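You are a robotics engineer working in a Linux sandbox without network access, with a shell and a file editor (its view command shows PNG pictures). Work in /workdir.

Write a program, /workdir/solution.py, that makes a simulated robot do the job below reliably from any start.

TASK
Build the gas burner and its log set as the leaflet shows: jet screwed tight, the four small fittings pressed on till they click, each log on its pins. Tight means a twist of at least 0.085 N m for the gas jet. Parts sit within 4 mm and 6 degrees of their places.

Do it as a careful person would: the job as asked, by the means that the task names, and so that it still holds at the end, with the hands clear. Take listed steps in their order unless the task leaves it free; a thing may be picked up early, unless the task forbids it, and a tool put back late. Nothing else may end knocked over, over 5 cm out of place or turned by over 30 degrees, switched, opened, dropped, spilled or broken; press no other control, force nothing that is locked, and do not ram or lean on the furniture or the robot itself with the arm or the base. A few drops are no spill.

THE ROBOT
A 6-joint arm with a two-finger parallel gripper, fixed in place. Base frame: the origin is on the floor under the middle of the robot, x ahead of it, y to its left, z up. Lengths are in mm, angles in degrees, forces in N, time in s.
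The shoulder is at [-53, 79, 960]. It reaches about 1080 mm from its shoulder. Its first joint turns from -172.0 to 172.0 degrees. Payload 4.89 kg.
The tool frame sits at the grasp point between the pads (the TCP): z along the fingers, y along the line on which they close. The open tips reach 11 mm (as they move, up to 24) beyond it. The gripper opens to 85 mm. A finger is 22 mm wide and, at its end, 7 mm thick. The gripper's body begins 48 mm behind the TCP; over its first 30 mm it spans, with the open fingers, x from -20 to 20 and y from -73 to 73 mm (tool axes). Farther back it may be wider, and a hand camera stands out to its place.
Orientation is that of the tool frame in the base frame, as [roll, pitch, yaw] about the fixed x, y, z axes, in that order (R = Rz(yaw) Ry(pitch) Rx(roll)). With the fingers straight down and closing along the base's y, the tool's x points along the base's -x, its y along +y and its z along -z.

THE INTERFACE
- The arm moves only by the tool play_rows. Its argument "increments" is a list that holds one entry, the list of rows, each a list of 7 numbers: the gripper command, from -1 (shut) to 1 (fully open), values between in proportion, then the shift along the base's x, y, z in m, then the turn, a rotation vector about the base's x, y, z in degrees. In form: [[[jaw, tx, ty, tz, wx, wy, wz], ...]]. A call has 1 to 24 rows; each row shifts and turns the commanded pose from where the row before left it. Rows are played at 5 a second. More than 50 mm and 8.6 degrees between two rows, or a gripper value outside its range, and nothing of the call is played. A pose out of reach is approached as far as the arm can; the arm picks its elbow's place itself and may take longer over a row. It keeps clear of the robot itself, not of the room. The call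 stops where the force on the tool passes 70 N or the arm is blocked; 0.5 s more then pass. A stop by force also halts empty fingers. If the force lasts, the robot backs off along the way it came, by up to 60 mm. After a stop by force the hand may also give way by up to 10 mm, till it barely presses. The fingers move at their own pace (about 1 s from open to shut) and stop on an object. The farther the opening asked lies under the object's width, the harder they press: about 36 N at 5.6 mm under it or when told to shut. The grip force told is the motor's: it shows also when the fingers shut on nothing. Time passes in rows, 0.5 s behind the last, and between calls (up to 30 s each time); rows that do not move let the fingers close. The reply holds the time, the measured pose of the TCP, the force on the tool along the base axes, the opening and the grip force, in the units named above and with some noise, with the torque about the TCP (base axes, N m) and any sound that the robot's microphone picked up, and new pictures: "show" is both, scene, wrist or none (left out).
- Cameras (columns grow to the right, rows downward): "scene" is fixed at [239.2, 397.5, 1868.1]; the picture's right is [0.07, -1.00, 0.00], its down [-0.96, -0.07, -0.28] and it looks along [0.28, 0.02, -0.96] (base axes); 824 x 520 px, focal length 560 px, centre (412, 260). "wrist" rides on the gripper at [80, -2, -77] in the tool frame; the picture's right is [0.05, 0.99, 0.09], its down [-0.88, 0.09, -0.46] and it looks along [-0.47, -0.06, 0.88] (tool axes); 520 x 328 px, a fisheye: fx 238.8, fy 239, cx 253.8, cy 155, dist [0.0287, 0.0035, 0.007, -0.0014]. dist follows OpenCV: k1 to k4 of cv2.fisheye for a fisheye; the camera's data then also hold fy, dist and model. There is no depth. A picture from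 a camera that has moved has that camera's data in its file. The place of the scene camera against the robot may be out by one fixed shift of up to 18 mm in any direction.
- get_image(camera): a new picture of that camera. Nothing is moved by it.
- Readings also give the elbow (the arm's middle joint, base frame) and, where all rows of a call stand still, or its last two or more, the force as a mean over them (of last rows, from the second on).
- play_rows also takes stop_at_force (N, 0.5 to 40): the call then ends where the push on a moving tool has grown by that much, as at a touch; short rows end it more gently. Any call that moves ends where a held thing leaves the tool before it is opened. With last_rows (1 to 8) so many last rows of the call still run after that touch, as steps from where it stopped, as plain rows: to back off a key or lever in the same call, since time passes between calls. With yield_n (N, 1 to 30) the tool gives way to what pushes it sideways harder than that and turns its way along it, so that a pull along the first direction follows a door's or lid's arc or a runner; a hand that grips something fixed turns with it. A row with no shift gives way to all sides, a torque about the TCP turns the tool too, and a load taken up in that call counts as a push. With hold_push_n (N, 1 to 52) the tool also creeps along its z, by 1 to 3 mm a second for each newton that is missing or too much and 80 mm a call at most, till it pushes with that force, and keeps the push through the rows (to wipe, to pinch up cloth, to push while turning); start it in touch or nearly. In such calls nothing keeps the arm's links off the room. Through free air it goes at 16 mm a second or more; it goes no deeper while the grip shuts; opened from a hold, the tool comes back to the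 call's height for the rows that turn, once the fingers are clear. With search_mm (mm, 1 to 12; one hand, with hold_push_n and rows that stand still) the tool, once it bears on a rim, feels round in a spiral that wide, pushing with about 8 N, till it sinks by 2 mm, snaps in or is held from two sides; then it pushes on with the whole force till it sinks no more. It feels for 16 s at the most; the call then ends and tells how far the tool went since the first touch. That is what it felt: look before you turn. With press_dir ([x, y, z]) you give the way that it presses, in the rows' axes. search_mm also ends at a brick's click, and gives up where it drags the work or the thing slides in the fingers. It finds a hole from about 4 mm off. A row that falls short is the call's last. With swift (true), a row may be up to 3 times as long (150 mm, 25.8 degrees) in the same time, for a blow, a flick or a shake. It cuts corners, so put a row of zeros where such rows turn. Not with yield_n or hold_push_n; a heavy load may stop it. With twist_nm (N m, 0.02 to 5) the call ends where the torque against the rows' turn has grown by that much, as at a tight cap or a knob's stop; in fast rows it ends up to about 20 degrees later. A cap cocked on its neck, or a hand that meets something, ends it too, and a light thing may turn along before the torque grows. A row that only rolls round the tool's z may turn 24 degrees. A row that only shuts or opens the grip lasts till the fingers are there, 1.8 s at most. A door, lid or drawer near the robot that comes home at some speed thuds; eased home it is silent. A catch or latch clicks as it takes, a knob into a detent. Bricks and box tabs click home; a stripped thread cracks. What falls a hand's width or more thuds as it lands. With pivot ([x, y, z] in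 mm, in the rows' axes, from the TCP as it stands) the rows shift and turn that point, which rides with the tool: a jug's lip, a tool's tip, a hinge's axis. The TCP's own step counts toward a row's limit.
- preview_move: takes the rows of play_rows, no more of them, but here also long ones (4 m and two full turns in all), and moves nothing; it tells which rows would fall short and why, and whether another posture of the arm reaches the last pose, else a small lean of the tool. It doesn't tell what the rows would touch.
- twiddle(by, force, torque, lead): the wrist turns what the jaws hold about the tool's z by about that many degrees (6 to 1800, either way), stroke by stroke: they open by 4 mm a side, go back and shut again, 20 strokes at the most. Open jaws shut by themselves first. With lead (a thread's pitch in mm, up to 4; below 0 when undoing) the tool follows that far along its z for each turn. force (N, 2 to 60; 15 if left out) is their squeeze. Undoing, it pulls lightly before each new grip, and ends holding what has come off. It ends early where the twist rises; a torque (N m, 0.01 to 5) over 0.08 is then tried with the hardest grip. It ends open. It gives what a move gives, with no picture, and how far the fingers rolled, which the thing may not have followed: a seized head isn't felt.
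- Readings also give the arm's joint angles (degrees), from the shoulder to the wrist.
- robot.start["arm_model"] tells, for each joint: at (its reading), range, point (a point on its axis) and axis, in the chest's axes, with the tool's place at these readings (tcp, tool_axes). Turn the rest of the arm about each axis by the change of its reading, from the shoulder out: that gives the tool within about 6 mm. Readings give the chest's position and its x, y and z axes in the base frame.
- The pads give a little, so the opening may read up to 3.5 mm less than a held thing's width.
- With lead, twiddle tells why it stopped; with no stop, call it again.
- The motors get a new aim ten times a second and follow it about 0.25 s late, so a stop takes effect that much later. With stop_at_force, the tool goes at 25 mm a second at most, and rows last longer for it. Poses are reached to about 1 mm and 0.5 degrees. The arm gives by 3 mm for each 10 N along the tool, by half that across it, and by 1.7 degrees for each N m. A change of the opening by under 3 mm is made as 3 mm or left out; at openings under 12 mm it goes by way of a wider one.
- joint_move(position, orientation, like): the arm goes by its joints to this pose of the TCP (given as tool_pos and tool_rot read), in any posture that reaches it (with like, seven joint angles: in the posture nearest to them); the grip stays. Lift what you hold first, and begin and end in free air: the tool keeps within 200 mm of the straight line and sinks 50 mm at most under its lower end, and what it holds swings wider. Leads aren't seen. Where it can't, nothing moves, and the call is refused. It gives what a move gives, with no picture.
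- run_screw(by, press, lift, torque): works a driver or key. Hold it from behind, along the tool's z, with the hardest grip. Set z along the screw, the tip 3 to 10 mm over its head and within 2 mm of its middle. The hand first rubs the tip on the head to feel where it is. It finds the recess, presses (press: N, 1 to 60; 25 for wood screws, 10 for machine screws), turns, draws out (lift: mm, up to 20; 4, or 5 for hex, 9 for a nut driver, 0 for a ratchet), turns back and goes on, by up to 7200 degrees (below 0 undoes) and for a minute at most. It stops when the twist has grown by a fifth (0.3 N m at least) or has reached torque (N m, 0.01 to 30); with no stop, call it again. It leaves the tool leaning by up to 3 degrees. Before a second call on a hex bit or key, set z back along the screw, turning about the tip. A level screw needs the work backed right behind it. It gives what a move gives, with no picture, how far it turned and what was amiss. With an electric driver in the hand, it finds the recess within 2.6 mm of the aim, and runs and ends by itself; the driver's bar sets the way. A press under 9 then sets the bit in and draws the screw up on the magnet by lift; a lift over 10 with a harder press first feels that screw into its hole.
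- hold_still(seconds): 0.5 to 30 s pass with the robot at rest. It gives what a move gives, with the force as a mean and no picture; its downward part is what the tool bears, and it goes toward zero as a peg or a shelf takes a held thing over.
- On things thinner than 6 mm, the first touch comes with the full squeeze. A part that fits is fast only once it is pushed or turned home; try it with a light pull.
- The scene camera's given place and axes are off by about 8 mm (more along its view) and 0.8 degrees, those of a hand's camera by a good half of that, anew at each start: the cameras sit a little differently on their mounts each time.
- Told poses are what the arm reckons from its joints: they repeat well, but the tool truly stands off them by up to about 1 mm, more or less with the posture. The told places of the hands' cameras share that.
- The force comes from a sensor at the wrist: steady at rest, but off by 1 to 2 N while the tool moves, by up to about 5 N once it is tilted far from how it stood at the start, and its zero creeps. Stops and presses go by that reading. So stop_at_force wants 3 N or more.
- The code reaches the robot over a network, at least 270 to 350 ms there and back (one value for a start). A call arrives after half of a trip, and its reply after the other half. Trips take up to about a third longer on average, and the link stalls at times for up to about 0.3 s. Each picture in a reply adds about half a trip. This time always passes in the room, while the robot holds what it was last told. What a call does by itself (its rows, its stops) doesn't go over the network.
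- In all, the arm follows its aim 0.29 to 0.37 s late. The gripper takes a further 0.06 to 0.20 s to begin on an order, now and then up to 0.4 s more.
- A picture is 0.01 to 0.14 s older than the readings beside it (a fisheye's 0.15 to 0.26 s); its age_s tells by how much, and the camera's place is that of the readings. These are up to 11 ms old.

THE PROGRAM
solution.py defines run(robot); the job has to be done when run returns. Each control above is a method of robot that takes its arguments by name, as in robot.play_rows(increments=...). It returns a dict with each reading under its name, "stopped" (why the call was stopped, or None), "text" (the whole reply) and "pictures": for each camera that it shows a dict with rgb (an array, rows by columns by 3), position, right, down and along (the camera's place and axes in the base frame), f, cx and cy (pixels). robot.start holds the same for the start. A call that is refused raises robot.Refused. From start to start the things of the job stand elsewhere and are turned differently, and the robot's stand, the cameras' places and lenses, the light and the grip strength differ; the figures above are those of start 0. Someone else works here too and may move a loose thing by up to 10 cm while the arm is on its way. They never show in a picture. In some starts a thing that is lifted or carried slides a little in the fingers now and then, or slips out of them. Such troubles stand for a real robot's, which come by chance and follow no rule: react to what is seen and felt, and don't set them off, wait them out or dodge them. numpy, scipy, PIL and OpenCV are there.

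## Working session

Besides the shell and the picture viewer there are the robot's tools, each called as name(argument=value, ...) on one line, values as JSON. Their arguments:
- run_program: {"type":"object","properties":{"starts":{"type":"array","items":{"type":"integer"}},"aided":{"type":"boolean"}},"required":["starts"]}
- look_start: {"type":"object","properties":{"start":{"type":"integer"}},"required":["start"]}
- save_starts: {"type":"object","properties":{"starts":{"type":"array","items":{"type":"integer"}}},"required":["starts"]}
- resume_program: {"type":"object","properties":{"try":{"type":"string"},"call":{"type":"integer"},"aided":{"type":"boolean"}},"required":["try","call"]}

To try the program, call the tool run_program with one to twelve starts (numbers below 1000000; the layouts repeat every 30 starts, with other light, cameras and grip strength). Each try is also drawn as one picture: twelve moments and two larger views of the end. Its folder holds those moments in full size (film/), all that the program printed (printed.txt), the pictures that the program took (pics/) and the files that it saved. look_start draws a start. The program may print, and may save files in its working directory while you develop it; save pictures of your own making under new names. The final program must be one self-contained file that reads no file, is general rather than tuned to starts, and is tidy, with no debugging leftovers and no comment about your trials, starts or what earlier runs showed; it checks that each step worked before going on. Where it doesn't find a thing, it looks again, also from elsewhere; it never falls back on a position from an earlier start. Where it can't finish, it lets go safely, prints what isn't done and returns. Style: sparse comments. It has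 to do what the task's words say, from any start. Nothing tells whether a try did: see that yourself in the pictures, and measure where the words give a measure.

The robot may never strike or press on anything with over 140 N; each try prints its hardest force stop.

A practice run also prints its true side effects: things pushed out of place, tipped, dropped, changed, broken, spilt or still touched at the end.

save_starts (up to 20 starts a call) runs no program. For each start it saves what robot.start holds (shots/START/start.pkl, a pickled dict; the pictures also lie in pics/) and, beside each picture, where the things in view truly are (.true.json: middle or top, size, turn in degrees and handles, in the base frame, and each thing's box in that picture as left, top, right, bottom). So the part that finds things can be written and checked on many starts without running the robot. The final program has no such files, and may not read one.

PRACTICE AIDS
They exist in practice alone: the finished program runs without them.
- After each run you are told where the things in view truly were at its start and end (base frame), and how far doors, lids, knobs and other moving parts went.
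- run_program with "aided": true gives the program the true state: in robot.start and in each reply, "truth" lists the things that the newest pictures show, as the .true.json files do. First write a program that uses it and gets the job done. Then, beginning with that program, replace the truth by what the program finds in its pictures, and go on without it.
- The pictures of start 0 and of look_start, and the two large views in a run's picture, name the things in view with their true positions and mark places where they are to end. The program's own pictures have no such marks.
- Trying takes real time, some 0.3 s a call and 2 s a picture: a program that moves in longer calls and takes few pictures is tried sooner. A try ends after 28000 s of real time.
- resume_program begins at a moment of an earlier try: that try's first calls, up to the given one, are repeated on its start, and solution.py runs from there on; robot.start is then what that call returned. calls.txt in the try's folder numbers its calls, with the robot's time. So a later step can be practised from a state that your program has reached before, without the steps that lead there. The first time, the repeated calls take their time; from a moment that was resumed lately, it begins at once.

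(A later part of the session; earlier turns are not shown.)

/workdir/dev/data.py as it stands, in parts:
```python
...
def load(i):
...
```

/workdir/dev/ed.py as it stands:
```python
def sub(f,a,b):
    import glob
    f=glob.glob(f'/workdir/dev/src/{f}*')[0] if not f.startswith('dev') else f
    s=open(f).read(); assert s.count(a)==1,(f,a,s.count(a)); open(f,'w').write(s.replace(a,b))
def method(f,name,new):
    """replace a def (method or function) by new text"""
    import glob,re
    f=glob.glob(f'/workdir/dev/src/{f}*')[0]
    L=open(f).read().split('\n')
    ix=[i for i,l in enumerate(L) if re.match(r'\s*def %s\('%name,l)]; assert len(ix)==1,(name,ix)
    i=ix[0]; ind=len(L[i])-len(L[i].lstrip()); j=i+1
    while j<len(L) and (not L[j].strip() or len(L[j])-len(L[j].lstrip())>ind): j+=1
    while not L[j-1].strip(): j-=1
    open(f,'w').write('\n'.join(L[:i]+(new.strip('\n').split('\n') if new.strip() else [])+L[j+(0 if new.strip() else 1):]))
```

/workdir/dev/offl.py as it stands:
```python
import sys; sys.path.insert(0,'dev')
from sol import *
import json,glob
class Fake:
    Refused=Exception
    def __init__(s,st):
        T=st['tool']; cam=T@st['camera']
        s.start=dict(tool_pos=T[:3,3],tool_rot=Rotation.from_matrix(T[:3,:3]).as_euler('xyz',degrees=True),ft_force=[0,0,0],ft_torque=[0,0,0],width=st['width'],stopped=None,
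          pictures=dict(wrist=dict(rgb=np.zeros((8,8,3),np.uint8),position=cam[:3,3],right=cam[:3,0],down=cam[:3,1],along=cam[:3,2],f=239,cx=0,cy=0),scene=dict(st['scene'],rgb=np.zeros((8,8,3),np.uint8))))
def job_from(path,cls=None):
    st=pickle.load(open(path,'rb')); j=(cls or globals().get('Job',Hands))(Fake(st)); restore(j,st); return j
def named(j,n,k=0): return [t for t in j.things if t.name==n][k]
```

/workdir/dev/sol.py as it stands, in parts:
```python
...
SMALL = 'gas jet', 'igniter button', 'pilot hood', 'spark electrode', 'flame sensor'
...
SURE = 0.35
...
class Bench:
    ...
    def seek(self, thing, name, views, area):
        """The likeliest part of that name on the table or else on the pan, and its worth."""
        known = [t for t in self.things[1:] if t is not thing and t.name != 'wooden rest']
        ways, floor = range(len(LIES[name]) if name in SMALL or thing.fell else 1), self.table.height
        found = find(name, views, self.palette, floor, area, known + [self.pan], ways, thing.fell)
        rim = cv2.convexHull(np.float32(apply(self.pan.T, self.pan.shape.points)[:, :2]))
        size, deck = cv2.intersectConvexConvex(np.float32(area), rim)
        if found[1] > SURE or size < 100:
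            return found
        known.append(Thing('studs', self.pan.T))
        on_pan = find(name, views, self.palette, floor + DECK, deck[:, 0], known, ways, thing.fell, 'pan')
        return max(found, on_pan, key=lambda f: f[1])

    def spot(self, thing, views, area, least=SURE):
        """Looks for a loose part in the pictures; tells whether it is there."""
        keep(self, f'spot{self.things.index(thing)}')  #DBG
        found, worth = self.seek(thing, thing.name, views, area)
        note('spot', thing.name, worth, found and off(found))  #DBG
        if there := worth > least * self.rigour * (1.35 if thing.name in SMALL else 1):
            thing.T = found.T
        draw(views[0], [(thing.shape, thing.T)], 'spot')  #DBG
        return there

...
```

```bash
cd /workdir && cat dev/ex7.py; cat dev/t_pic.py; cat dev/kv.py; cat dev/sum.sh; ls runs | tail -25
```

```text
class Drop(Job):
    def mount(self, place):
        if self.done not in self.which:
            return super().mount(place)
        self.which.remove(self.done)
        arm, rng = self.arm, self.rng
        seat = self.take(place)
        path = self.route(shifted(seat, (place.entry + 28) * UP) @ inverse(self.held))
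        k = min(len(path), int(rng.integers(1, 14)))
        arm.follow(path[:k])
        arm.holding, arm.opening = 0, arm.width + 14
        arm.follow(path[k:k + 2]); arm.play([np.zeros(6)] * 3)
        arm.slide(20 * UP, 10); arm.jaws(0); arm.T = shifted(arm.T, -20 * UP)
        snapshot(self)
        raise Trouble(f'DROPPED {apply(inverse(self.pan.T), arm.T[:3, 3]).round()}')


def run(robot):
    job = Drop(Spy(robot))
    job.rng = np.random.default_rng(int(robot.start['pictures']['scene']['rgb'].sum()))
    job.which = set(job.rng.choice(13, 6, replace=False))
    import builtins; say = builtins.print
    globals()['print'] = lambda *a, **k: say(*a, **k) if k else None
    try:
        job.survey()
        snapshot(job)
        for place in PLACES:
            job.build(place)
    except Trouble as trouble:
        say(f'Stopped: {trouble}')
    job.stand_clear()
    judge(job)
    snapshot(job)
from kv import *
quiet()
ims=[]
for a in sys.argv[1:]:
    d,c=a.split('@'); fs=sorted(glob.glob('runs/'+d.replace('/','_start')+'/k*_spot*'))
    f=[f for f in fs if int(f.split('/k')[1][:4])>=int(c)][0]
    j,v,st=kview(f); t=j.things[int(f.split('spot')[1][:-4])]
    tr=min(st['truth'][t.name],key=lambda x:norm(t.middle()-x['centre']))
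    print(f,t.name,apply(inverse(j.pan.T),tr['centre']).round(),tr['yaw'],tr['tilt'])
    ims.append(v.rgb[:,:,::-1].copy())
sheet(ims,3)
from offl import *
import sol
def quiet(): sol.note=lambda *a:None
def kview(f):
    st=pickle.load(open(f,'rb')); DBG['calls']=0; j=job_from(f); v=View(st['picture'],j.arm.T,j.arm.width).again(j.arm.mount); return j,v,st
def crop(v,items,c,r=30,size=280,gain=1.5,others=()):
    fx=size/2/r; im=np.clip(v.rgb[:,:,::-1]*float(gain),0,255).astype(np.uint8)
    im=cv2.warpAffine(im,np.float32([[fx,0,size/2-fx*c[0]],[0,fx,size/2-fx*c[1]]]),(size,size),flags=cv2.INTER_CUBIC)
    for sh,T in items:
        for u in (outline(v,sh,T,others)[1]-c)*fx+size/2: cv2.circle(im,(int(round(u[0])),int(round(u[1]))),1,(0,0,255),-1)
    return im
def sheet(ims,cols):
    ims=list(ims)
    while len(ims)%cols: ims.append(ims[0]*0)
    cv2.imwrite('dev/v.png',np.vstack([np.hstack(ims[k:k+cols]) for k in range(0,len(ims),cols)]))
def views_at(d,calls,j):
    log={c:(n,r) for c,n,k,r in pickle.load(open(d+'/log.pkl','rb'))}
    order=[c for c in sorted(log) if log[c][0]=='get_image']
    fs=sorted(glob.glob(d+'/pics/*_wrist.json'),key=lambda f:int(f.split('/')[-1].split('_')[0]))[1:]
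    out=[]
    for c in calls:
        f=fs[order.index(c)]; p=json.load(open(f)); p['rgb']=cv2.imread(f[:-4]+'png')[:,:,::-1]
        r=log[max(k for k in log if k<c and 'tool_pos' in log[k][1])][1]
        T=pose(r['tool_pos'],Rotation.from_euler('xyz',r['tool_rot'],degrees=True).as_matrix())
        out.append(View(p,T,r['width']).again(j.arm.mount))
    return out
#!/bin/bash
# short summary of runs: sum.sh 029
cd /workdir
for d in $(ls -dv runs/$1_start*); do echo -n "== ${d#runs/}"; python3 - $d <<'P'
import sys,re
o=''; ease=0
for l in open(sys.argv[1]+'/notes.txt'):
    m=re.match(r'\[(\d+) \S+ \S+\] +(.*)',l)
    if not m: continue
    c,t=m.groups(); w=t.split()
    if 'TOUCH' in t: pass
    if t.startswith('try'): ease+=1
    if t.startswith('check'):
        a=re.findall(r'\] (\d\.\d\d) ',t)[0]; o+=f" {w[1][:2]}"+(a[1:] if float(a)<(0.55 if w[1] in('grate','ash') else 0.72) else '')+(f"x{ease}" if ease>1 else ''); ease=0
    elif t.startswith('JUDGE'): o+=' '+t
    elif t.startswith('TROUBLE'): o+=f"\n   [{c} {t[8:110].replace('the part slipped out of the fingers','SLIP')}]"
    elif t.startswith('fetch'): o+=' f'
    elif t.startswith('rake '): o+=f' RAKE@{c}'
    elif t.startswith('spot'):
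        a=float(re.findall(r' (\d(?:\.\d\d)?) ',t)[0])
        if a<0.55: o+=f' (spot@{c} {a})'
    elif t.startswith('last look'):
        if float(w[2])<0.55: o+=f' (last@{c} {w[2]})'
    elif t.startswith('measure'):
        a=float(re.findall(r'\] (\d\.\d\d) ',t)[0])
        if a<0.52 or int(w[1])>10: o+=f' (meas@{c} {a})'
    elif t.startswith('register'):
        if float(w[-1])<0.65: o+=f' (reg@{c} {w[-1]})'
    elif t.startswith('short'): o+=f' (short@{c})'
    elif t.startswith('>') and 'TOUCH' not in t and 'left the tool' not in t and 'twiddle' not in t and "'snap'" not in t: o+=f' <{c} {t[12:70]}>'
print(o)
P
done
064_start349
064_start368
064_start371
064_start377
064_start396
065_start345
065_start349
065_start368
065_start417
065_start418
065_start419
065_start420
065_start421
065_start422
065_start424
065_start426
065_start427
066_start428
066_start429
066_start430
066_start431
066_start432
066_start433
066_start434
066_start435
```

```bash
cd /workdir && cp -r dev/src dev/bak/12 && PYTHONPATH=dev python3 - <<'P'
from ed import *
sub('07',"if found[1] > SURE or size < 100:","if found[1] > 2 * SURE or size < 100:")
sub('07',"if there := worth > least * self.rigour * (1.35 if thing.name in SMALL else 1):","if there := worth > least * (0.85 + self.rigour / 2 if thing.name in SMALL else self.rigour):")
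P
cat dev/src/01_geometry.py dev/src/02_models.py dev/src/03_vision.py
```

```text
"""Builds the gas log burner: jet, burner bar, four fittings, two grate bars, five logs.

Lengths are in mm and angles in degrees; a pose is a 4 x 4 matrix in the base frame.
"""
import itertools
from collections import namedtuple
from contextlib import suppress
from functools import lru_cache

import cv2
import numpy as np
from scipy.spatial import ConvexHull
from scipy.spatial.transform import Rotation

norm = np.linalg.norm
UP = np.array([0.0, 0.0, 1.0])


class Trouble(Exception):
    """A step did not work."""


# ---------------------------------------------------------------- poses

def unit(v):
    v = np.asarray(v, float)
    return v / np.maximum(norm(v, axis=-1, keepdims=True), 1e-12)


def turn(vector):
    return cv2.Rodrigues(np.radians(np.asarray(vector, float)))[0]


def turn_vector(R):
    return Rotation.from_matrix(R).as_rotvec(degrees=True)


def rx(a):
    return turn((a, 0, 0))


def ry(a):
    return turn((0, a, 0))


def rz(a):
    return turn((0, 0, a))


def pose(p=(0, 0, 0), R=np.eye(3)):
    T = np.eye(4)
    T[:3, :3], T[:3, 3] = R, p
    return T


def inverse(T):
    return np.linalg.inv(T)


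def apply(T, points):
    return np.asarray(points, float) @ T[:3, :3].T + T[:3, 3]


def twist(x):
    return pose(x[:3], turn(x[3:6]))


def shifted(T, d):
    return pose(T[:3, 3] + d, T[:3, :3])


def bearing(v):
    return np.degrees(np.arctan2(v[1], v[0]))


def heading(a):
    return rz(a)[:, 0]


def angle_between(a, b):
    return np.degrees(np.arccos(np.clip(unit(a) @ unit(b), -1, 1)))


def swing(a, b):
    """The least turn that takes the direction a to b."""
    return turn(unit(np.cross(a, b)) * angle_between(a, b))


def wrap(a, period=360):
    return (a + period / 2) % period - period / 2


# ---------------------------------------------------------------- shapes of the kit

class Solid:
    """A convex piece of one material; trust tells how exact its outline is."""

    def __init__(self, tone, points, trust=1.0):
        self.tone, self.points, self.trust = tone, np.array(points, float), trust
        hull = ConvexHull(self.points)
        self.faces = self.points[hull.simplices]
        distinct = np.unique(np.round(hull.equations, 4), axis=0, return_index=True)[1]
        self.planes = hull.equations[distinct]
        self.box = np.array([self.points.min(0), self.points.max(0)])
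        self.middle = self.box.mean(0)
        self.radius = norm(self.points - self.middle, axis=1).max()


class Shape:
    def __init__(self, *solids):
        self.solids, self.bulk = solids, [s for s in solids if s.tone != 'hole']
        self.points = np.vstack([s.points for s in self.bulk])
        self.box = np.array([self.points.min(0), self.points.max(0)])
        self.middle = self.box.mean(0)
        self.radius = norm(self.points - self.middle, axis=1).max()
        self.boxes = np.array([s.box for s in self.bulk])
        self.tone, self._skin = solids[0].tone, None

    def core(self):
        """The solids of the main material."""
        return Shape(*[s for s in self.solids if s.tone == self.tone])

    def holds(self, points):
        return np.any([(points @ s.planes[:, :3].T + s.planes[:, 3]).max(-1) < 0 for s in self.bulk], axis=0)

    def skin(self):
        """Points all over the surface."""
        if self._skin is None:
            step = 3.0 if self.radius < 200 else 8.0
            points = []
            for a, b, c in np.vstack([s.faces for s in self.bulk]):
                n = int(max(norm(a - b), norm(b - c), norm(c - a)) / step) + 1
                i, j = np.nonzero(np.add.outer(np.arange(n + 1), np.arange(n + 1)) <= n)
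                points.append(a + np.outer(i / n, b - a) + np.outer(j / n, c - a))
            points = np.vstack(points)
            self._skin = points[np.unique(np.floor(points / step), axis=0, return_index=True)[1]]
        return self._skin


def block(tone, xs, ys, zs, trust=1.0):
    return Solid(tone, list(itertools.product(xs, ys, zs)), trust)


def bevelled(tone, xs, ys, zs, bevel, trust=1.0):
    points = np.array(list(itertools.product(xs, ys, zs)))
    inward = bevel * np.sign(points.mean(0) - points)
    return Solid(tone, np.vstack([points + inward * (1 - axis) for axis in np.eye(3)]), trust)


def lathe(tone, profile, at=(0, 0), sides=24, trust=1.0):
    angles = (np.arange(sides) + 0.5) * 2 * np.pi / sides
    return Solid(tone, [(at[0] + r * np.cos(a), at[1] + r * np.sin(a), z)
                        for r, z in profile for a in angles], trust)


def rod(tone, r, low, high, at=(0, 0), sides=24):
    return lathe(tone, [(r, low), (r, high)], at, sides)


def pin(low, high, at, tone='pin'):
    return lathe(tone, [(3.5, low), (3.5, high - 2.5), (2.3, high)], at, 16)


def log_shape(tone, half, r, axis, top, hole, pins=()):
    angles = np.arange(32) * np.pi / 16
    body = Solid(tone, [(x, r * np.cos(a), np.clip(axis + min(r, 21.4) * np.sin(a), 0, top))
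                        for x in (-half, half) for a in angles], 0.1)
    holes = [rod('hole', 4.15, *span, (x, 0)) for x in (-hole, hole) for span in ((top - 1, top + 0.1), (-0.1, 1))]
    return Shape(body, *holes, *[pin(top, top + 15, (x, 0)) for x in pins])


def grate_shape():
    solids = [block('iron', (-76.6, 76.6), (-8.7, 8.7), (45.5, 55))]
    for s in (-1, 1):
        solids += [block('iron', (s * 59.3, s * 76.7), (-8.5, 8.5), (5.6, 45.5)),
                   block('iron', (s * 59.3, s * 76.7), (-15.6, 15.6), (0, 5.6)),
                   pin(55, 77.5, (s * 45, 0))]
    return Shape(*solids)


def bar_shape():
    ports = [rod('hole', 0.85, 22.1, 22.25, (x, y), 8) for x in range(-99, 100, 6) for y in (-4.5, 4.5)]
    return Shape(block('shine', (-107.5, 112.5), (-12.3, 12.3), (21.2, 22.2), 0.4),
                 lathe('shine', [(14, 20.6), (10, 22.2)], (-122, 0), trust=0.4),
                 bevelled('steel', (-107.5, 112.9), (-12.7, 12.7), (4.2, 21.8), 1, 0.1),
                 lathe('steel', [(14.5, 0), (14.5, 20.4)], (-122, 0), trust=0.1),
                 block('pin', (112.9, 130.8), (-8.9, 8.9), (11, 12)),
                 block('steel', (112.9, 130.8), (-8.9, 8.9), (4, 11), 0.1),
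                 rod('hole', 3.7, 11.5, 12.1, (122, 0)), *ports)


DECK = 16.0
SPINE = 17.5
STUDS = {'pilot hood': -85, 'spark electrode': -40, 'flame sensor': 5, 'igniter button': 110}
STUD_ROW = -86.4


def pan_shape():
    solids = [bevelled('pan', (-154.8, 154.8), (-107.25, 107.25), (4, DECK), 1),
              block('pan', (-90, 90), (-50, 50), (0, 4)),
              block('label', (29.9, 82.1), (-92, -80.8), (DECK, DECK + 0.3)),
              rod('brass', 12, DECK, 22.2, (-122, SPINE), 6),
              rod('brass', 3.4, 22.2, 30, (-122, SPINE), 12),
              rod('pin', 7.9, DECK, 38, (122, SPINE)),
              rod('pin', 2.8, 38, 50, (122, SPINE), 12)]
    for x in STUDS.values():
        solids += [rod('brass', 10.4, DECK, 20.2, (x, STUD_ROW)),
                   pin(20.2, 30, (x, STUD_ROW), 'brass')]
    for x, y in itertools.product((-80, 80), (-68, 68)):
        solids.append(rod('pin', 2.8, DECK, 30, (x, SPINE + y), 12))
    return Shape(*solids)


SHAPES = {
    'burner pan': pan_shape(),
    'leaflet': Shape(block('card', (-210, 210), (4, 193), (0, 3)),
                     Solid('paper', [(x, y, z) for x in (-210, 210)
                                     for y, z in ((0, 0), (135, 265), (138, 263), (4, 0))])),
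    'wooden rest': Shape(block('wood', (-62, 62), (-8, 8), (0, 6)),
                         *[block('wood', (s * 62, s * 78), (-25, 25), (0, 8)) for s in (-1, 1)]),
    'gas jet': Shape(rod('brass', 10.3, 0, 12.2, sides=6),
                     lathe('brass', [(6, 12.2), (6, 16), (2.8, 19)])),
    'burner bar': bar_shape(),
    'pilot hood': Shape(lathe('brass', [(8.3, 0), (8.3, 15.3), (5, 19.2)]),
                        rod('brass', 4.9, 19.2, 27.8),
                        lathe('brass', [(8.8, 27.8), (8.8, 30.4), (2.5, 36)])),
    'spark electrode': Shape(lathe('white', [(8.4, 0), (8.4, 18), (5.4, 28.6)]),
                             rod('pin', 1.1, 28.6, 40, sides=8)),
    'flame sensor': Shape(lathe('copper', [(8.3, 0), (8.3, 14.7), (4.2, 17.7)]),
                          lathe('copper', [(4.2, 17.7), (4.2, 36), (1.8, 44)])),
    'igniter button': Shape(lathe('red', [(11.8, 0), (11.8, 18.2), (9.3, 21.2)]), rod('hole', 4.1, -0.1, 0.1)),
    'grate bar': grate_shape(),
    'oak log': log_shape('oak', 139.7, 23, 14.6, 34.2, 80, (-100, 0, 100)),
    'ash log': log_shape('ash', 114.8, 20, 15, 34.2, 80, (-58, 0, 58)),
    'birch log': log_shape('white', 74.6, 14.3, 10.8, 24.2, 49.7),
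    'charred log': log_shape('iron', 69.8, 14.4, 10.8, 24.2, 45),
}
SHAPES['studs'] = Shape(*[s for s in SHAPES['burner pan'].solids if s.tone != 'pan'])


class Thing:
    def __init__(self, name, T, fell=False):
        self.name, self.shape, self.T, self.fell = name, SHAPES[name], T, fell
        self.bark, self.likeness = None, 0.45

    def middle(self):
        return apply(self.T, self.shape.middle)

    def spin(self, angle):
        centre = apply(self.T, self.shape.core().middle)
        self.T = pose(centre, rz(angle)) @ pose(-centre) @ self.T


# ---------------------------------------------------------------- shape of the hand

def tip_reach(width):
    """How far the fingertips reach beyond the TCP."""
    return np.sqrt(57.5 ** 2 - (width / 2 - 5.6) ** 2) - 33


@lru_cache(None)
def hand_boxes(width):
    """Low and high corners of the boxes that fill the hand: four for the fingertips, the camera's last."""
    z, h = tip_reach(width), width / 2
    boxes = []
    for half, inner, outer, back, front in ((11, h, h + 7.5, z - 38, z), (9, h + 7.5, h + 12.5, z - 38, z - 6),
                                            (14, h + 1, h + 32, z - 62, z - 38),
                                            (20, min(h + 1, 8), max(h + 32, 68), -88, z - 62)):
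        boxes += [((-half, s * inner, back), (half, s * outer, front)) for s in (-1, 1)]
    boxes += [((-20, -45, -106), (20, 45, -62)), ((-40, -40, -290), (40, 40, -104)),
              ((-60, -21, -125), (-20, 21, -85)), ((40, -20, -132), (102, 20, -82))]
    return np.sort(np.array(boxes, float), axis=1)


@lru_cache(None)
def hand_shape(width):
    return Shape(*[block('hand', *(box + [[-0.8], [0.8]]).T) for box in hand_boxes(width)[:-1]])


# ---------------------------------------------------------------- pictures and outline fitting

class View:
    """A picture, its camera, and the hand as it stood when it was taken."""

    def __init__(self, picture, tool=None, width=85):
        self.rgb = picture['rgb']
        U, _, Vt = np.linalg.svd(np.array([picture['right'], picture['down'], picture['along']]).T)
        self.told = self.T = pose(picture['position'], U @ Vt)
        self.f = np.array([picture['f'], picture.get('fy', picture['f'])])
        self.c = np.array([picture['cx'], picture['cy']])
        self.k = picture['dist'] if picture.get('model') == 'fisheye' else None
        self.tool = tool
        self.hand = [] if tool is None else [(hand_shape(round(width)), tool)]
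        r, g, b = cv2.split(self.rgb.astype(np.float32))
        self.channels = cv2.GaussianBlur(np.dstack([(r + g + b) / 3, 1.2 * (r - g), (r + g) / 2 - b]),
                                         (0, 0), 0.5)
        r, g, b = cv2.split(np.log(cv2.GaussianBlur(self.rgb.astype(np.float32), (0, 0), 0.7) + 12))
        self.shades = np.dstack([(r + g + b) / 3, r - g, g - b])
        self.chances, self.covers = {}, {}

    def again(self, mount):
        """The same picture, with a better value for the camera's error."""
        self.T, self.covers = self.told @ mount, {}
        return self

    def bulge(self, angle):
        a = angle * angle
        return 1 + a * (self.k[0] + a * (self.k[1] + a * (self.k[2] + a * self.k[3])))

    def pixels(self, local):
        if self.k is None:
            return local[..., :2] / np.maximum(local[..., 2:], 1e-3) * self.f + self.c
        r = np.hypot(local[..., 0], local[..., 1]) + 1e-9
        angle = np.minimum(np.arctan2(r, local[..., 2]), 1.5)
        return local[..., :2] * (angle * self.bulge(angle) / r)[..., None] * self.f + self.c

    def project(self, points):
        return self.pixels(apply(inverse(self.T), points))

    def rays(self, uv):
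        m = (np.asarray(uv, float) - self.c) / self.f
        if self.k is None:
            return unit(np.concatenate([m, np.ones_like(m[..., :1])], -1)) @ self.T[:3, :3].T
        r = angle = norm(m, axis=-1, keepdims=True) + 1e-9
        for _ in range(6):
            angle = r / self.bulge(angle)
        return np.concatenate([m * np.sin(angle) / r, np.cos(angle)], -1) @ self.T[:3, :3].T

    def inside(self, uv, margin=5):
        rows, cols = self.rgb.shape[:2]
        ok = (uv >= margin).all(-1) & (uv[..., 0] < cols - 1 - margin) & (uv[..., 1] < rows - 1 - margin)
        if self.k is not None:
            ok &= norm(uv - (cols / 2, rows / 2), axis=-1) < 0.52 * cols
        return ok

    def mask(self, scene=()):
        """One where neither the hand nor the scene is in the picture, at half size."""
        if not self.covers:
            rows, cols = self.rgb.shape[:2]
            uv = np.dstack(np.meshgrid(np.arange(0, cols, 2), np.arange(0, rows, 2)))
            self.covers = {'frame': self.inside(uv, 3), 'rays': self.rays(uv).reshape(-1, 3) @ self.T[:3, :3]}
        free = self.covers['frame'].copy()
        for shape, T in (*self.hand, *scene):
            key = shape, T.tobytes()
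            if key not in self.covers:
                self.covers[key] = cast([(shape, inverse(self.T) @ T)], np.zeros(3), self.covers['rays']) < 0
            free &= self.covers[key].reshape(free.shape)
        return np.float32(free)

    def shades_at(self, points):
        uv = self.project(points)
        return sample(self.shades, uv[None])[0][sample(self.mask(), uv[None] / 2)[0] > 0.99]


def sample(image, uv, mode=cv2.INTER_LINEAR):
    uv = np.asarray(uv, np.float32)
    return cv2.remap(image, uv[..., 0], uv[..., 1], mode, borderMode=cv2.BORDER_REPLICATE)


def passes(rays, centre, radius):
    along = rays @ centre
    return (centre @ centre - along ** 2 < radius ** 2) & (along > -radius)


def cast(scene, origin, rays):
    """Index of the first solid that each ray meets, or -1."""
    nearest, first, k = np.full(len(rays), np.inf), np.full(len(rays), -1), 0
    for shape, T in scene:
        o = (origin - T[:3, 3]) @ T[:3, :3]
        near = np.nonzero(passes(rays, apply(T, shape.middle) - origin, shape.radius))[0]
        d = rays[near] @ T[:3, :3]
        for solid in shape.solids:
            close = passes(d, solid.middle - o, solid.radius) if len(near) else near
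            if close.any():
                i, slope = near[close], d[close] @ solid.planes[:, :3].T
                t = -(solid.planes[:, :3] @ o + solid.planes[:, 3]) / np.where(slope == 0, 1e-9, slope)
                enter = np.where(slope < 0, t, -np.inf).max(1)
                leave = np.where(slope >= 0, t, np.inf).min(1)
                hit = (enter < leave) & (enter > 0) & (enter < nearest[i])
                nearest[i[hit]], first[i[hit]] = enter[hit], k
            k += 1
    return first


def outline(view, shape, T, others=()):
    """Visible outline of a shape: points in its own frame, their pixels, outward normals and solids."""
    eye = apply(inverse(T), view.T[:3, 3])
    rows = [np.zeros((0, 7))]
    for k, solid in enumerate(shape.solids):
        if solid.radius * view.f[0] < 1.9 * norm(solid.middle - eye):
            continue
        d = unit(solid.points - eye)
        ahead = unit(d.mean(0))
        if (d @ ahead).min() < 0.05:
            continue
        side = unit(np.cross(ahead, (0.3, 0.5, 0.81)))
        flat = np.c_[d @ side, d @ np.cross(ahead, side)] / (d @ ahead)[:, None]
        i = cv2.convexHull(np.float32(flat * 1000), returnPoints=False)[:, 0]
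        j = np.roll(i, -1)
        length = norm(d[i] - d[j], axis=1) * view.f[0] + 1e-9
        ends = np.r_[0, np.cumsum(length)]
        step = 1.5 if ends[-1] < 300 else 4.0
        at = np.arange(step / 2, ends[-1], step)
        e = np.searchsorted(ends, at, side='right') - 1
        a, b = solid.points[i[e]], solid.points[j[e]]
        t = (at - ends[e]) / length[e]
        wa, wb = (1 - t) * norm(b - eye, axis=1), t * norm(a - eye, axis=1)
        out = unit(np.cross(a - eye, b - eye))
        out *= -np.sign(out @ ahead)[:, None]
        rows.append(np.c_[a + (b - a) * (wb / (wa + wb))[:, None], out, np.full(len(e), k)])
    rows = np.vstack(rows)
    points, out, origin = apply(T, rows[:, :3]), rows[:, 3:6] @ T[:3, :3].T, view.T[:3, 3]
    uv, rays = view.project(points), unit(points - origin)
    scene = [(shape, T), *others, *view.hand]
    tones = np.array([s.tone for part, _ in scene for s in part.solids] + ['table'])
    inner = cast(scene, origin, unit(rays - out * 0.5 / view.f[0]))
    outer = cast(scene, origin, unit(rays + out / view.f[0]))
    ok = view.inside(uv) & (inner == rows[:, 6]) & (tones[inner] != tones[outer]) & (tones[outer] != 'hand')
    normals = unit(view.project(points + 0.1 * out) - uv)
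    return rows[ok, :3], uv[ok], normals[ok], [shape.solids[k] for k in inner[ok]]


def find_edges(view, uv, normals, hole, reach):
    """Offset along each normal of the likeliest edge, and its contrast."""
    steps = np.arange(-reach - 1.5, reach + 1.6, 0.5)
    profile = sample(view.channels, uv[:, None] + normals[:, None] * steps[:, None], cv2.INTER_CUBIC)
    change = profile[:, 3:] - profile[:, :-3]
    contrast = norm(change, axis=2)
    contrast[hole] = np.maximum(change[hole, :, 0], 0) * 60 / (profile[hole, :, 0].max(1, keepdims=True) + 10)
    at = (steps[3:] + steps[:-3]) / 2
    mid = contrast[:, 1:-1]
    worth = mid * (mid >= contrast[:, :-2]) * (mid > contrast[:, 2:]) * np.exp(-0.6 * (at[1:-1] / reach) ** 2)
    row, j = np.arange(len(uv)), worth.argmax(1) + 1
    a, b, c = contrast[row, j - 1], contrast[row, j], contrast[row, j + 1]
    found = worth.max(1) > 0
    offset = at[j] + 0.25 * (a - c) / np.minimum(a - 2 * b + c, -1e-6)
    return np.where(found, offset, reach), np.where(found, b, 0)


def fit_outline(place, spread, shape, views, others=(), reaches=(5, 3, 2, 1.5)):
    """Adjusts parameters x until the shape's outline lies on the edges in the pictures.

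    place(x, view) gives the camera's and the shape's pose; spread tells how far x may stray from zero.
    Returns x and the share of the outline that lies on an edge.
    """
    spread = np.array(spread, float)
    x, agree = np.zeros(len(spread)), 0.0
    for reach in reaches:
        marks = []
        for view in views:
            view.T, T = place(x, view)
            points, uv, normals, solids = outline(view, shape, T, others)
            if len(points):
                offset, contrast = find_edges(view, uv, normals, np.array([s.tone == 'hole' for s in solids]), reach)
                marks.append((view, points, uv + normals * offset[:, None], normals,
                              np.clip((contrast - 4) / 25, 0, 1), [s.trust for s in solids]))
        if not marks:
            return x, 0.0

        def misses(y):
            out = []
            for view, points, target, normals, *_ in marks:
                camera, T = place(y, view)
                out.append(((view.pixels(apply(inverse(camera) @ T, points)) - target) * normals).sum(1))
            return np.concatenate(out)

        weight, trust = [np.concatenate([m[k] for m in marks]) for k in (4, 5)]
        miss = misses(x)
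        slope = np.array([misses(x + 0.01 * e) - miss for e in np.eye(len(x))]).T / 0.01
        step = np.zeros(len(x))
        for scale in np.geomspace(reach / 2, max(0.35, reach / 6), 8):
            w = weight * trust ** min(1, 2 / reach) / (1 + ((miss + slope @ step) / scale) ** 2)
            step = -np.linalg.solve(slope.T @ (slope * w[:, None]) + np.diag(spread ** -2),
                                    slope.T @ (w * miss) + x / spread ** 2)
        x = x + step
        agree = np.average((abs(miss + slope @ step) * trust ** 0.4 < 0.8) & (weight > 0.15), weights=trust)
    return x, agree


def fit_pose(shape, T, views, spread, others=(), axes=np.eye(3), reaches=(5, 3, 2, 1.5), about=None, starts=()):
    """Refines a pose, also from other starts; spread limits its shifts and turns along the given axes."""
    frame = pose(apply(T, shape.middle) if about is None else about, axes)
    best = T, -1.0
    for start in (np.zeros(6), *starts):
        local = twist(start) @ inverse(frame) @ T
        x, agree = fit_outline(lambda y, view: (view.T, frame @ twist(y) @ local),
                               spread, shape, views, others, reaches)
        if agree > best[1] + 0.05:
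            best = frame @ twist(x) @ local, agree
    return best


def calibrate(pan, views, mount, others=(), reaches=(9, 7, 5, 4, 3, 2, 1.5, 1.5)):
    """Finds the pan's pose together with the error of the hand camera's told place."""
    def place(x, view):
        return view.told @ mount @ twist(x[4:]), pan @ pose(x[:3], rz(x[3]))

    x, agree = fit_outline(place, [20, 20, 20, 5, 4, 4, 7, 0.6, 0.6, 0.6],
                           SHAPES['burner pan'], views, others, reaches)
    return pan @ pose(x[:3], rz(x[3])), mount @ twist(x[4:]), agree
```

```bash
cd /workdir && cat dev/offl.py dev/tail.py; sed -n 1,200p dev/dbg.py; for s in 429 433 434; do ls runs/066_start$s | grep -v '^k' | tr '\n' ' ' | cut -c1-600; echo; done; python3 - <<'P'
import pickle,glob,numpy as np
c=[]
for f in glob.glob('shots/*/start.pkl')[:40]:
    s=pickle.load(open(f,'rb')); k=[k for k in s if 'chest' in k]; c.append(s[k[0]] if not isinstance(s[k[0]],dict) else s[k[0]]['position'])
print(k,np.ptp(c,axis=0),len(c))
P
```

```text
import sys; sys.path.insert(0,'dev')
from sol import *
import json,glob
class Fake:
    Refused=Exception
    def __init__(s,st):
        T=st['tool']; cam=T@st['camera']
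        s.start=dict(tool_pos=T[:3,3],tool_rot=Rotation.from_matrix(T[:3,:3]).as_euler('xyz',degrees=True),ft_force=[0,0,0],ft_torque=[0,0,0],width=st['width'],stopped=None,
          pictures=dict(wrist=dict(rgb=np.zeros((8,8,3),np.uint8),position=cam[:3,3],right=cam[:3,0],down=cam[:3,1],along=cam[:3,2],f=239,cx=0,cy=0),scene=dict(st['scene'],rgb=np.zeros((8,8,3),np.uint8))))
def job_from(path,cls=None):
    st=pickle.load(open(path,'rb')); j=(cls or globals().get('Job',Hands))(Fake(st)); restore(j,st); return j
def named(j,n,k=0): return [t for t in j.things if t.name==n][k]


def run(robot):
    job = Job.__new__(Job); job.robot = Spy(robot); job.arm = Arm(job.robot); job.doubt = 0.47
    restore(job, STATE)
    job.centre = job.pan.middle(); job.done = len(job.mounted)
    for t in job.loose(): t.fell = t.name == PLACES[job.done].name
    try:
        if job.load: job.recover()
        for place in PLACES[job.done:job.done + STATE.get('steps', 1)]:
            job.build(place)
    except Trouble as e:
        print('Stopped', e)
    job.stand_clear()
    snapshot(job)


# ---------------------------------------------------------------- development only
import pickle, base64, time, zlib
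np.set_printoptions(precision=2, suppress=True, linewidth=200)
DBG = dict(truth={}, calls=0, t=0, n=0, log=[], t0=time.process_time())


def note(*a):
    print(f"[{DBG['calls']} {DBG['t']:.0f}s cpu{time.process_time() - DBG['t0']:.0f}]", *[f'{x:.2f}' if isinstance(x, (float, np.floating)) else x for x in a], file=open('notes.txt', 'a') if 'robot' in DBG else None, flush=True)


def off(thing):
    ts = DBG['truth'].get(thing.name)
    if not ts:
        return str(thing.middle().round(1))
    t = min(ts, key=lambda t: norm(thing.middle() - t['centre']))
    return f"off {(thing.middle() - t['centre']).round(1)} yaw {t['yaw']} tilt {t['tilt']}"


class Spy:
    def __init__(self, robot):
        self._r, self.Refused, self.start = robot, robot.Refused, robot.start
        self._eat(robot.start)
        DBG['robot'] = 1

    def _eat(self, r):
        fresh = {}
        for t in r.get('truth', []):
            if 'centre' in t:
                fresh.setdefault(t['name'], []).append(t)
        for n, ts in fresh.items():
            old = [o for o in DBG['truth'].get(n, []) if n in ('birch log', 'grate bar') and all(norm(np.array(o['centre']) - t['centre']) > 20 for t in ts)]
            DBG['truth'][n] = ts + old[:1]
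        DBG['t'] = r.get('time_s', DBG['t'])

    def __getattr__(self, name):
        def call(**k):
            r = getattr(self._r, name)(**k)
            DBG['calls'] += 1
            self._eat(r)
            if r.get('pictures', {}).get('wrist'): DBG['picture'] = r['pictures']['wrist']
            extra = {x: r[x] for x in r if not x.startswith('stopped in') and x not in ('stopped', 'text', 'time_s', 'tool_pos', 'tool_rot', 'ft_force', 'ft_torque', 'width', 'gripper_force', 'joint angles', 'elbow', 'pictures', 'truth', 'chest position', 'chest axes', 'mean force', "joints allow a turn about the tool's z of")}
            if name != 'get_image' and (r.get('stopped') or extra or name != 'play_rows'):
                note('   >', name, (r.get('stopped') or '')[:150].replace('the force on the tool changed by as much as was asked; the commanded pose now lies on the row', 'TOUCH').split("'s line")[0], extra, r['ft_force'], r['width'])
            DBG['log'].append((DBG['calls'], name, k, {x: r[x] for x in r if x != 'pictures'}))
            return r
        return call


def draw(view, items, name, fx=2, crop=None):
    im = cv2.resize(view.rgb[:, :, ::-1], None, fx=fx, fy=fx, interpolation=cv2.INTER_CUBIC)
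    for k, (shape, T) in enumerate(items):
        _, uv, _, _ = outline(view, shape, T, [i for j, i in enumerate(items) if j != k])
        for u in (uv + 0.5) * fx - 0.5:
            cv2.circle(im, (int(round(u[0] * 4)), int(round(u[1] * 4))), 2, ((0, 0, 255), (0, 255, 0), (255, 0, 255))[min(k, 2)], -1, cv2.LINE_AA, 2)
    cv2.imwrite(f"d{DBG['calls']:04d}_{name.replace(' ', '_')}.jpg", im, [cv2.IMWRITE_JPEG_QUALITY, 92])


def keep(job, tag):
    if 'picture' not in DBG: return
    pickle.dump(dict(state(job), picture=DBG['picture']), open(f"k{DBG['calls']:04d}_{tag}.pkl", 'wb'))


def snapshot(job, tag=''):
    pickle.dump(state(job), open(f"s{DBG['calls']:04d}.pkl", 'wb'))
    pickle.dump(DBG['log'], open('log.pkl', 'wb'))
    note('snapshot', tag)


def state(job):
    ix = lambda t: None if t is None else job.things.index(t)
    return dict(things=[(t.name, t.T) for t in job.things], mounted=[ix(t) for t in job.mounted], load=ix(job.load), held=job.held,
             mount=job.arm.mount, opening=job.arm.opening, camera=job.arm.camera, table=job.table.__dict__, palette=job.palette.__dict__, calls=DBG['calls'],
             truth=DBG['truth'], tool=job.arm.T, width=job.arm.width, scene={k: v for k, v in job.robot.start['pictures']['scene'].items() if k != 'rgb'})


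def ortho(T):
    if T is None: return None
    U, _, V = np.linalg.svd(T[:3, :3])
    return pose(T[:3, 3], U @ V)


def restore(job, s):
    job.things = [Thing(n, ortho(T)) for n, T in s['things']]
    job.pan, job.mounted = job.things[0], [job.things[i] for i in s['mounted']]
    job.load, job.held = None if s['load'] is None else job.things[s['load']], ortho(s['held'])
    job.arm.mount, job.arm.opening, job.arm.camera = s['mount'], s['opening'], s['camera']
    job.table, job.palette = Table.__new__(Table), Palette.__new__(Palette)
    job.table.__dict__, job.palette.__dict__ = s['table'], s['palette']
    job.robot.start.setdefault('pictures', {})['scene'] = dict(s['scene'], rgb=np.zeros((8, 8, 3), np.uint8))
    DBG['calls'], DBG['truth'] = DBG['calls'] + s['calls'] + s.get('skew', 0), s['truth']


def judge(job):
    if not DBG['truth']: return
    job.arm.look()
    tr = DBG['truth']; p = tr['burner pan'][0]
    P = pose(np.array(p['centre']) - 25 * UP, rz(p['yaw'])); bad = []; worst = 0
    for pl in PLACES:
        want = apply(P @ pose(pl[1:4], rz(pl.yaw or 0)), SHAPES[pl.name].middle)
        t = min(tr[pl.name], key=lambda t: norm(want - t['centre']))
        d = norm(want - t['centre']); a = 0 if pl.yaw is None else abs(wrap(t['yaw'] + 90 * (pl.name == 'grate bar') - p['yaw'] - pl.yaw, 360 if pl.name == 'burner bar' else 180))
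        worst = max(worst, d)
        if d > 2.5 or a > 3 or t['tilt'] > 3: bad.append((pl.name, round(d, 1), a, t['tilt']))
    note('TROUBLE' if bad else 'JUDGE', bad or 'ok', worst)
calls.txt d0029_spot.jpg d0034_last.jpg d0054_spot.jpg d0059_last.jpg d0070_align.jpg d0074_align.jpg d0097_check.jpg d0105_spot.jpg d0108_last.jpg d0126_spot.jpg d0133_spot.jpg d0137_last.jpg d0160_spot.jpg d0163_last.jpg d0169_align.jpg d0173_align.jpg d0178_align.jpg d0185_check.jpg d0187_spot.jpg d0191_spot.jpg d0194_last.jpg d0205_spot.jpg d0209_last.jpg d0223_spot.jpg d0227_last.jpg d0238_spot.jpg d0241_last.jpg d0249_align.jpg d0251_align.jpg d0257_align.jpg d0278_check.jpg d0280_spot.jpg d0285_last.jpg d0303_spot.jpg d0305_spot.jpg d0308_last.jpg d0320_align.jpg d0324_align.jpg d0329_a

calls.txt d0030_spot.jpg d0034_last.jpg d0042_align.jpg d0044_align.jpg d0071_check.jpg d0079_spot.jpg d0083_last.jpg d0092_align.jpg d0097_align.jpg d0104_check.jpg d0106_spot.jpg d0109_last.jpg d0118_align.jpg d0121_align.jpg d0128_align.jpg d0150_check.jpg d0152_spot.jpg d0155_last.jpg d0169_spot.jpg d0172_last.jpg d0178_align.jpg d0180_align.jpg d0183_align.jpg d0200_check.jpg d0202_spot.jpg d0206_last.jpg d0219_spot.jpg d0221_spot.jpg d0225_spot.jpg d0229_spot.jpg d0233_spot.jpg d0237_spot.jpg film film.png log.pkl notes.txt pics printed.txt s0028.pkl s0043.pkl s0071.pkl s0096.pkl s0104.p

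calls.txt d0030_spot.jpg d0033_last.jpg d0045_spot.jpg d0048_last.jpg d0055_align.jpg d0058_align.jpg d0082_check.jpg d0090_spot.jpg d0094_last.jpg d0100_align.jpg d0105_align.jpg d0113_check.jpg d0115_spot.jpg d0118_last.jpg d0125_align.jpg d0129_align.jpg d0133_align.jpg d0155_check.jpg d0157_spot.jpg d0161_last.jpg d0175_spot.jpg d0179_spot.jpg d0183_spot.jpg d0187_spot.jpg d0191_spot.jpg film film.png log.pkl notes.txt pics printed.txt s0028.pkl s0041.pkl s0057.pkl s0082.pkl s0104.pkl s0113.pkl s0132.pkl s0155.pkl s0171.pkl s0193.pkl solution.py 

['chest position', 'chest axes'] [0.5 0.4 0.3] 40
```

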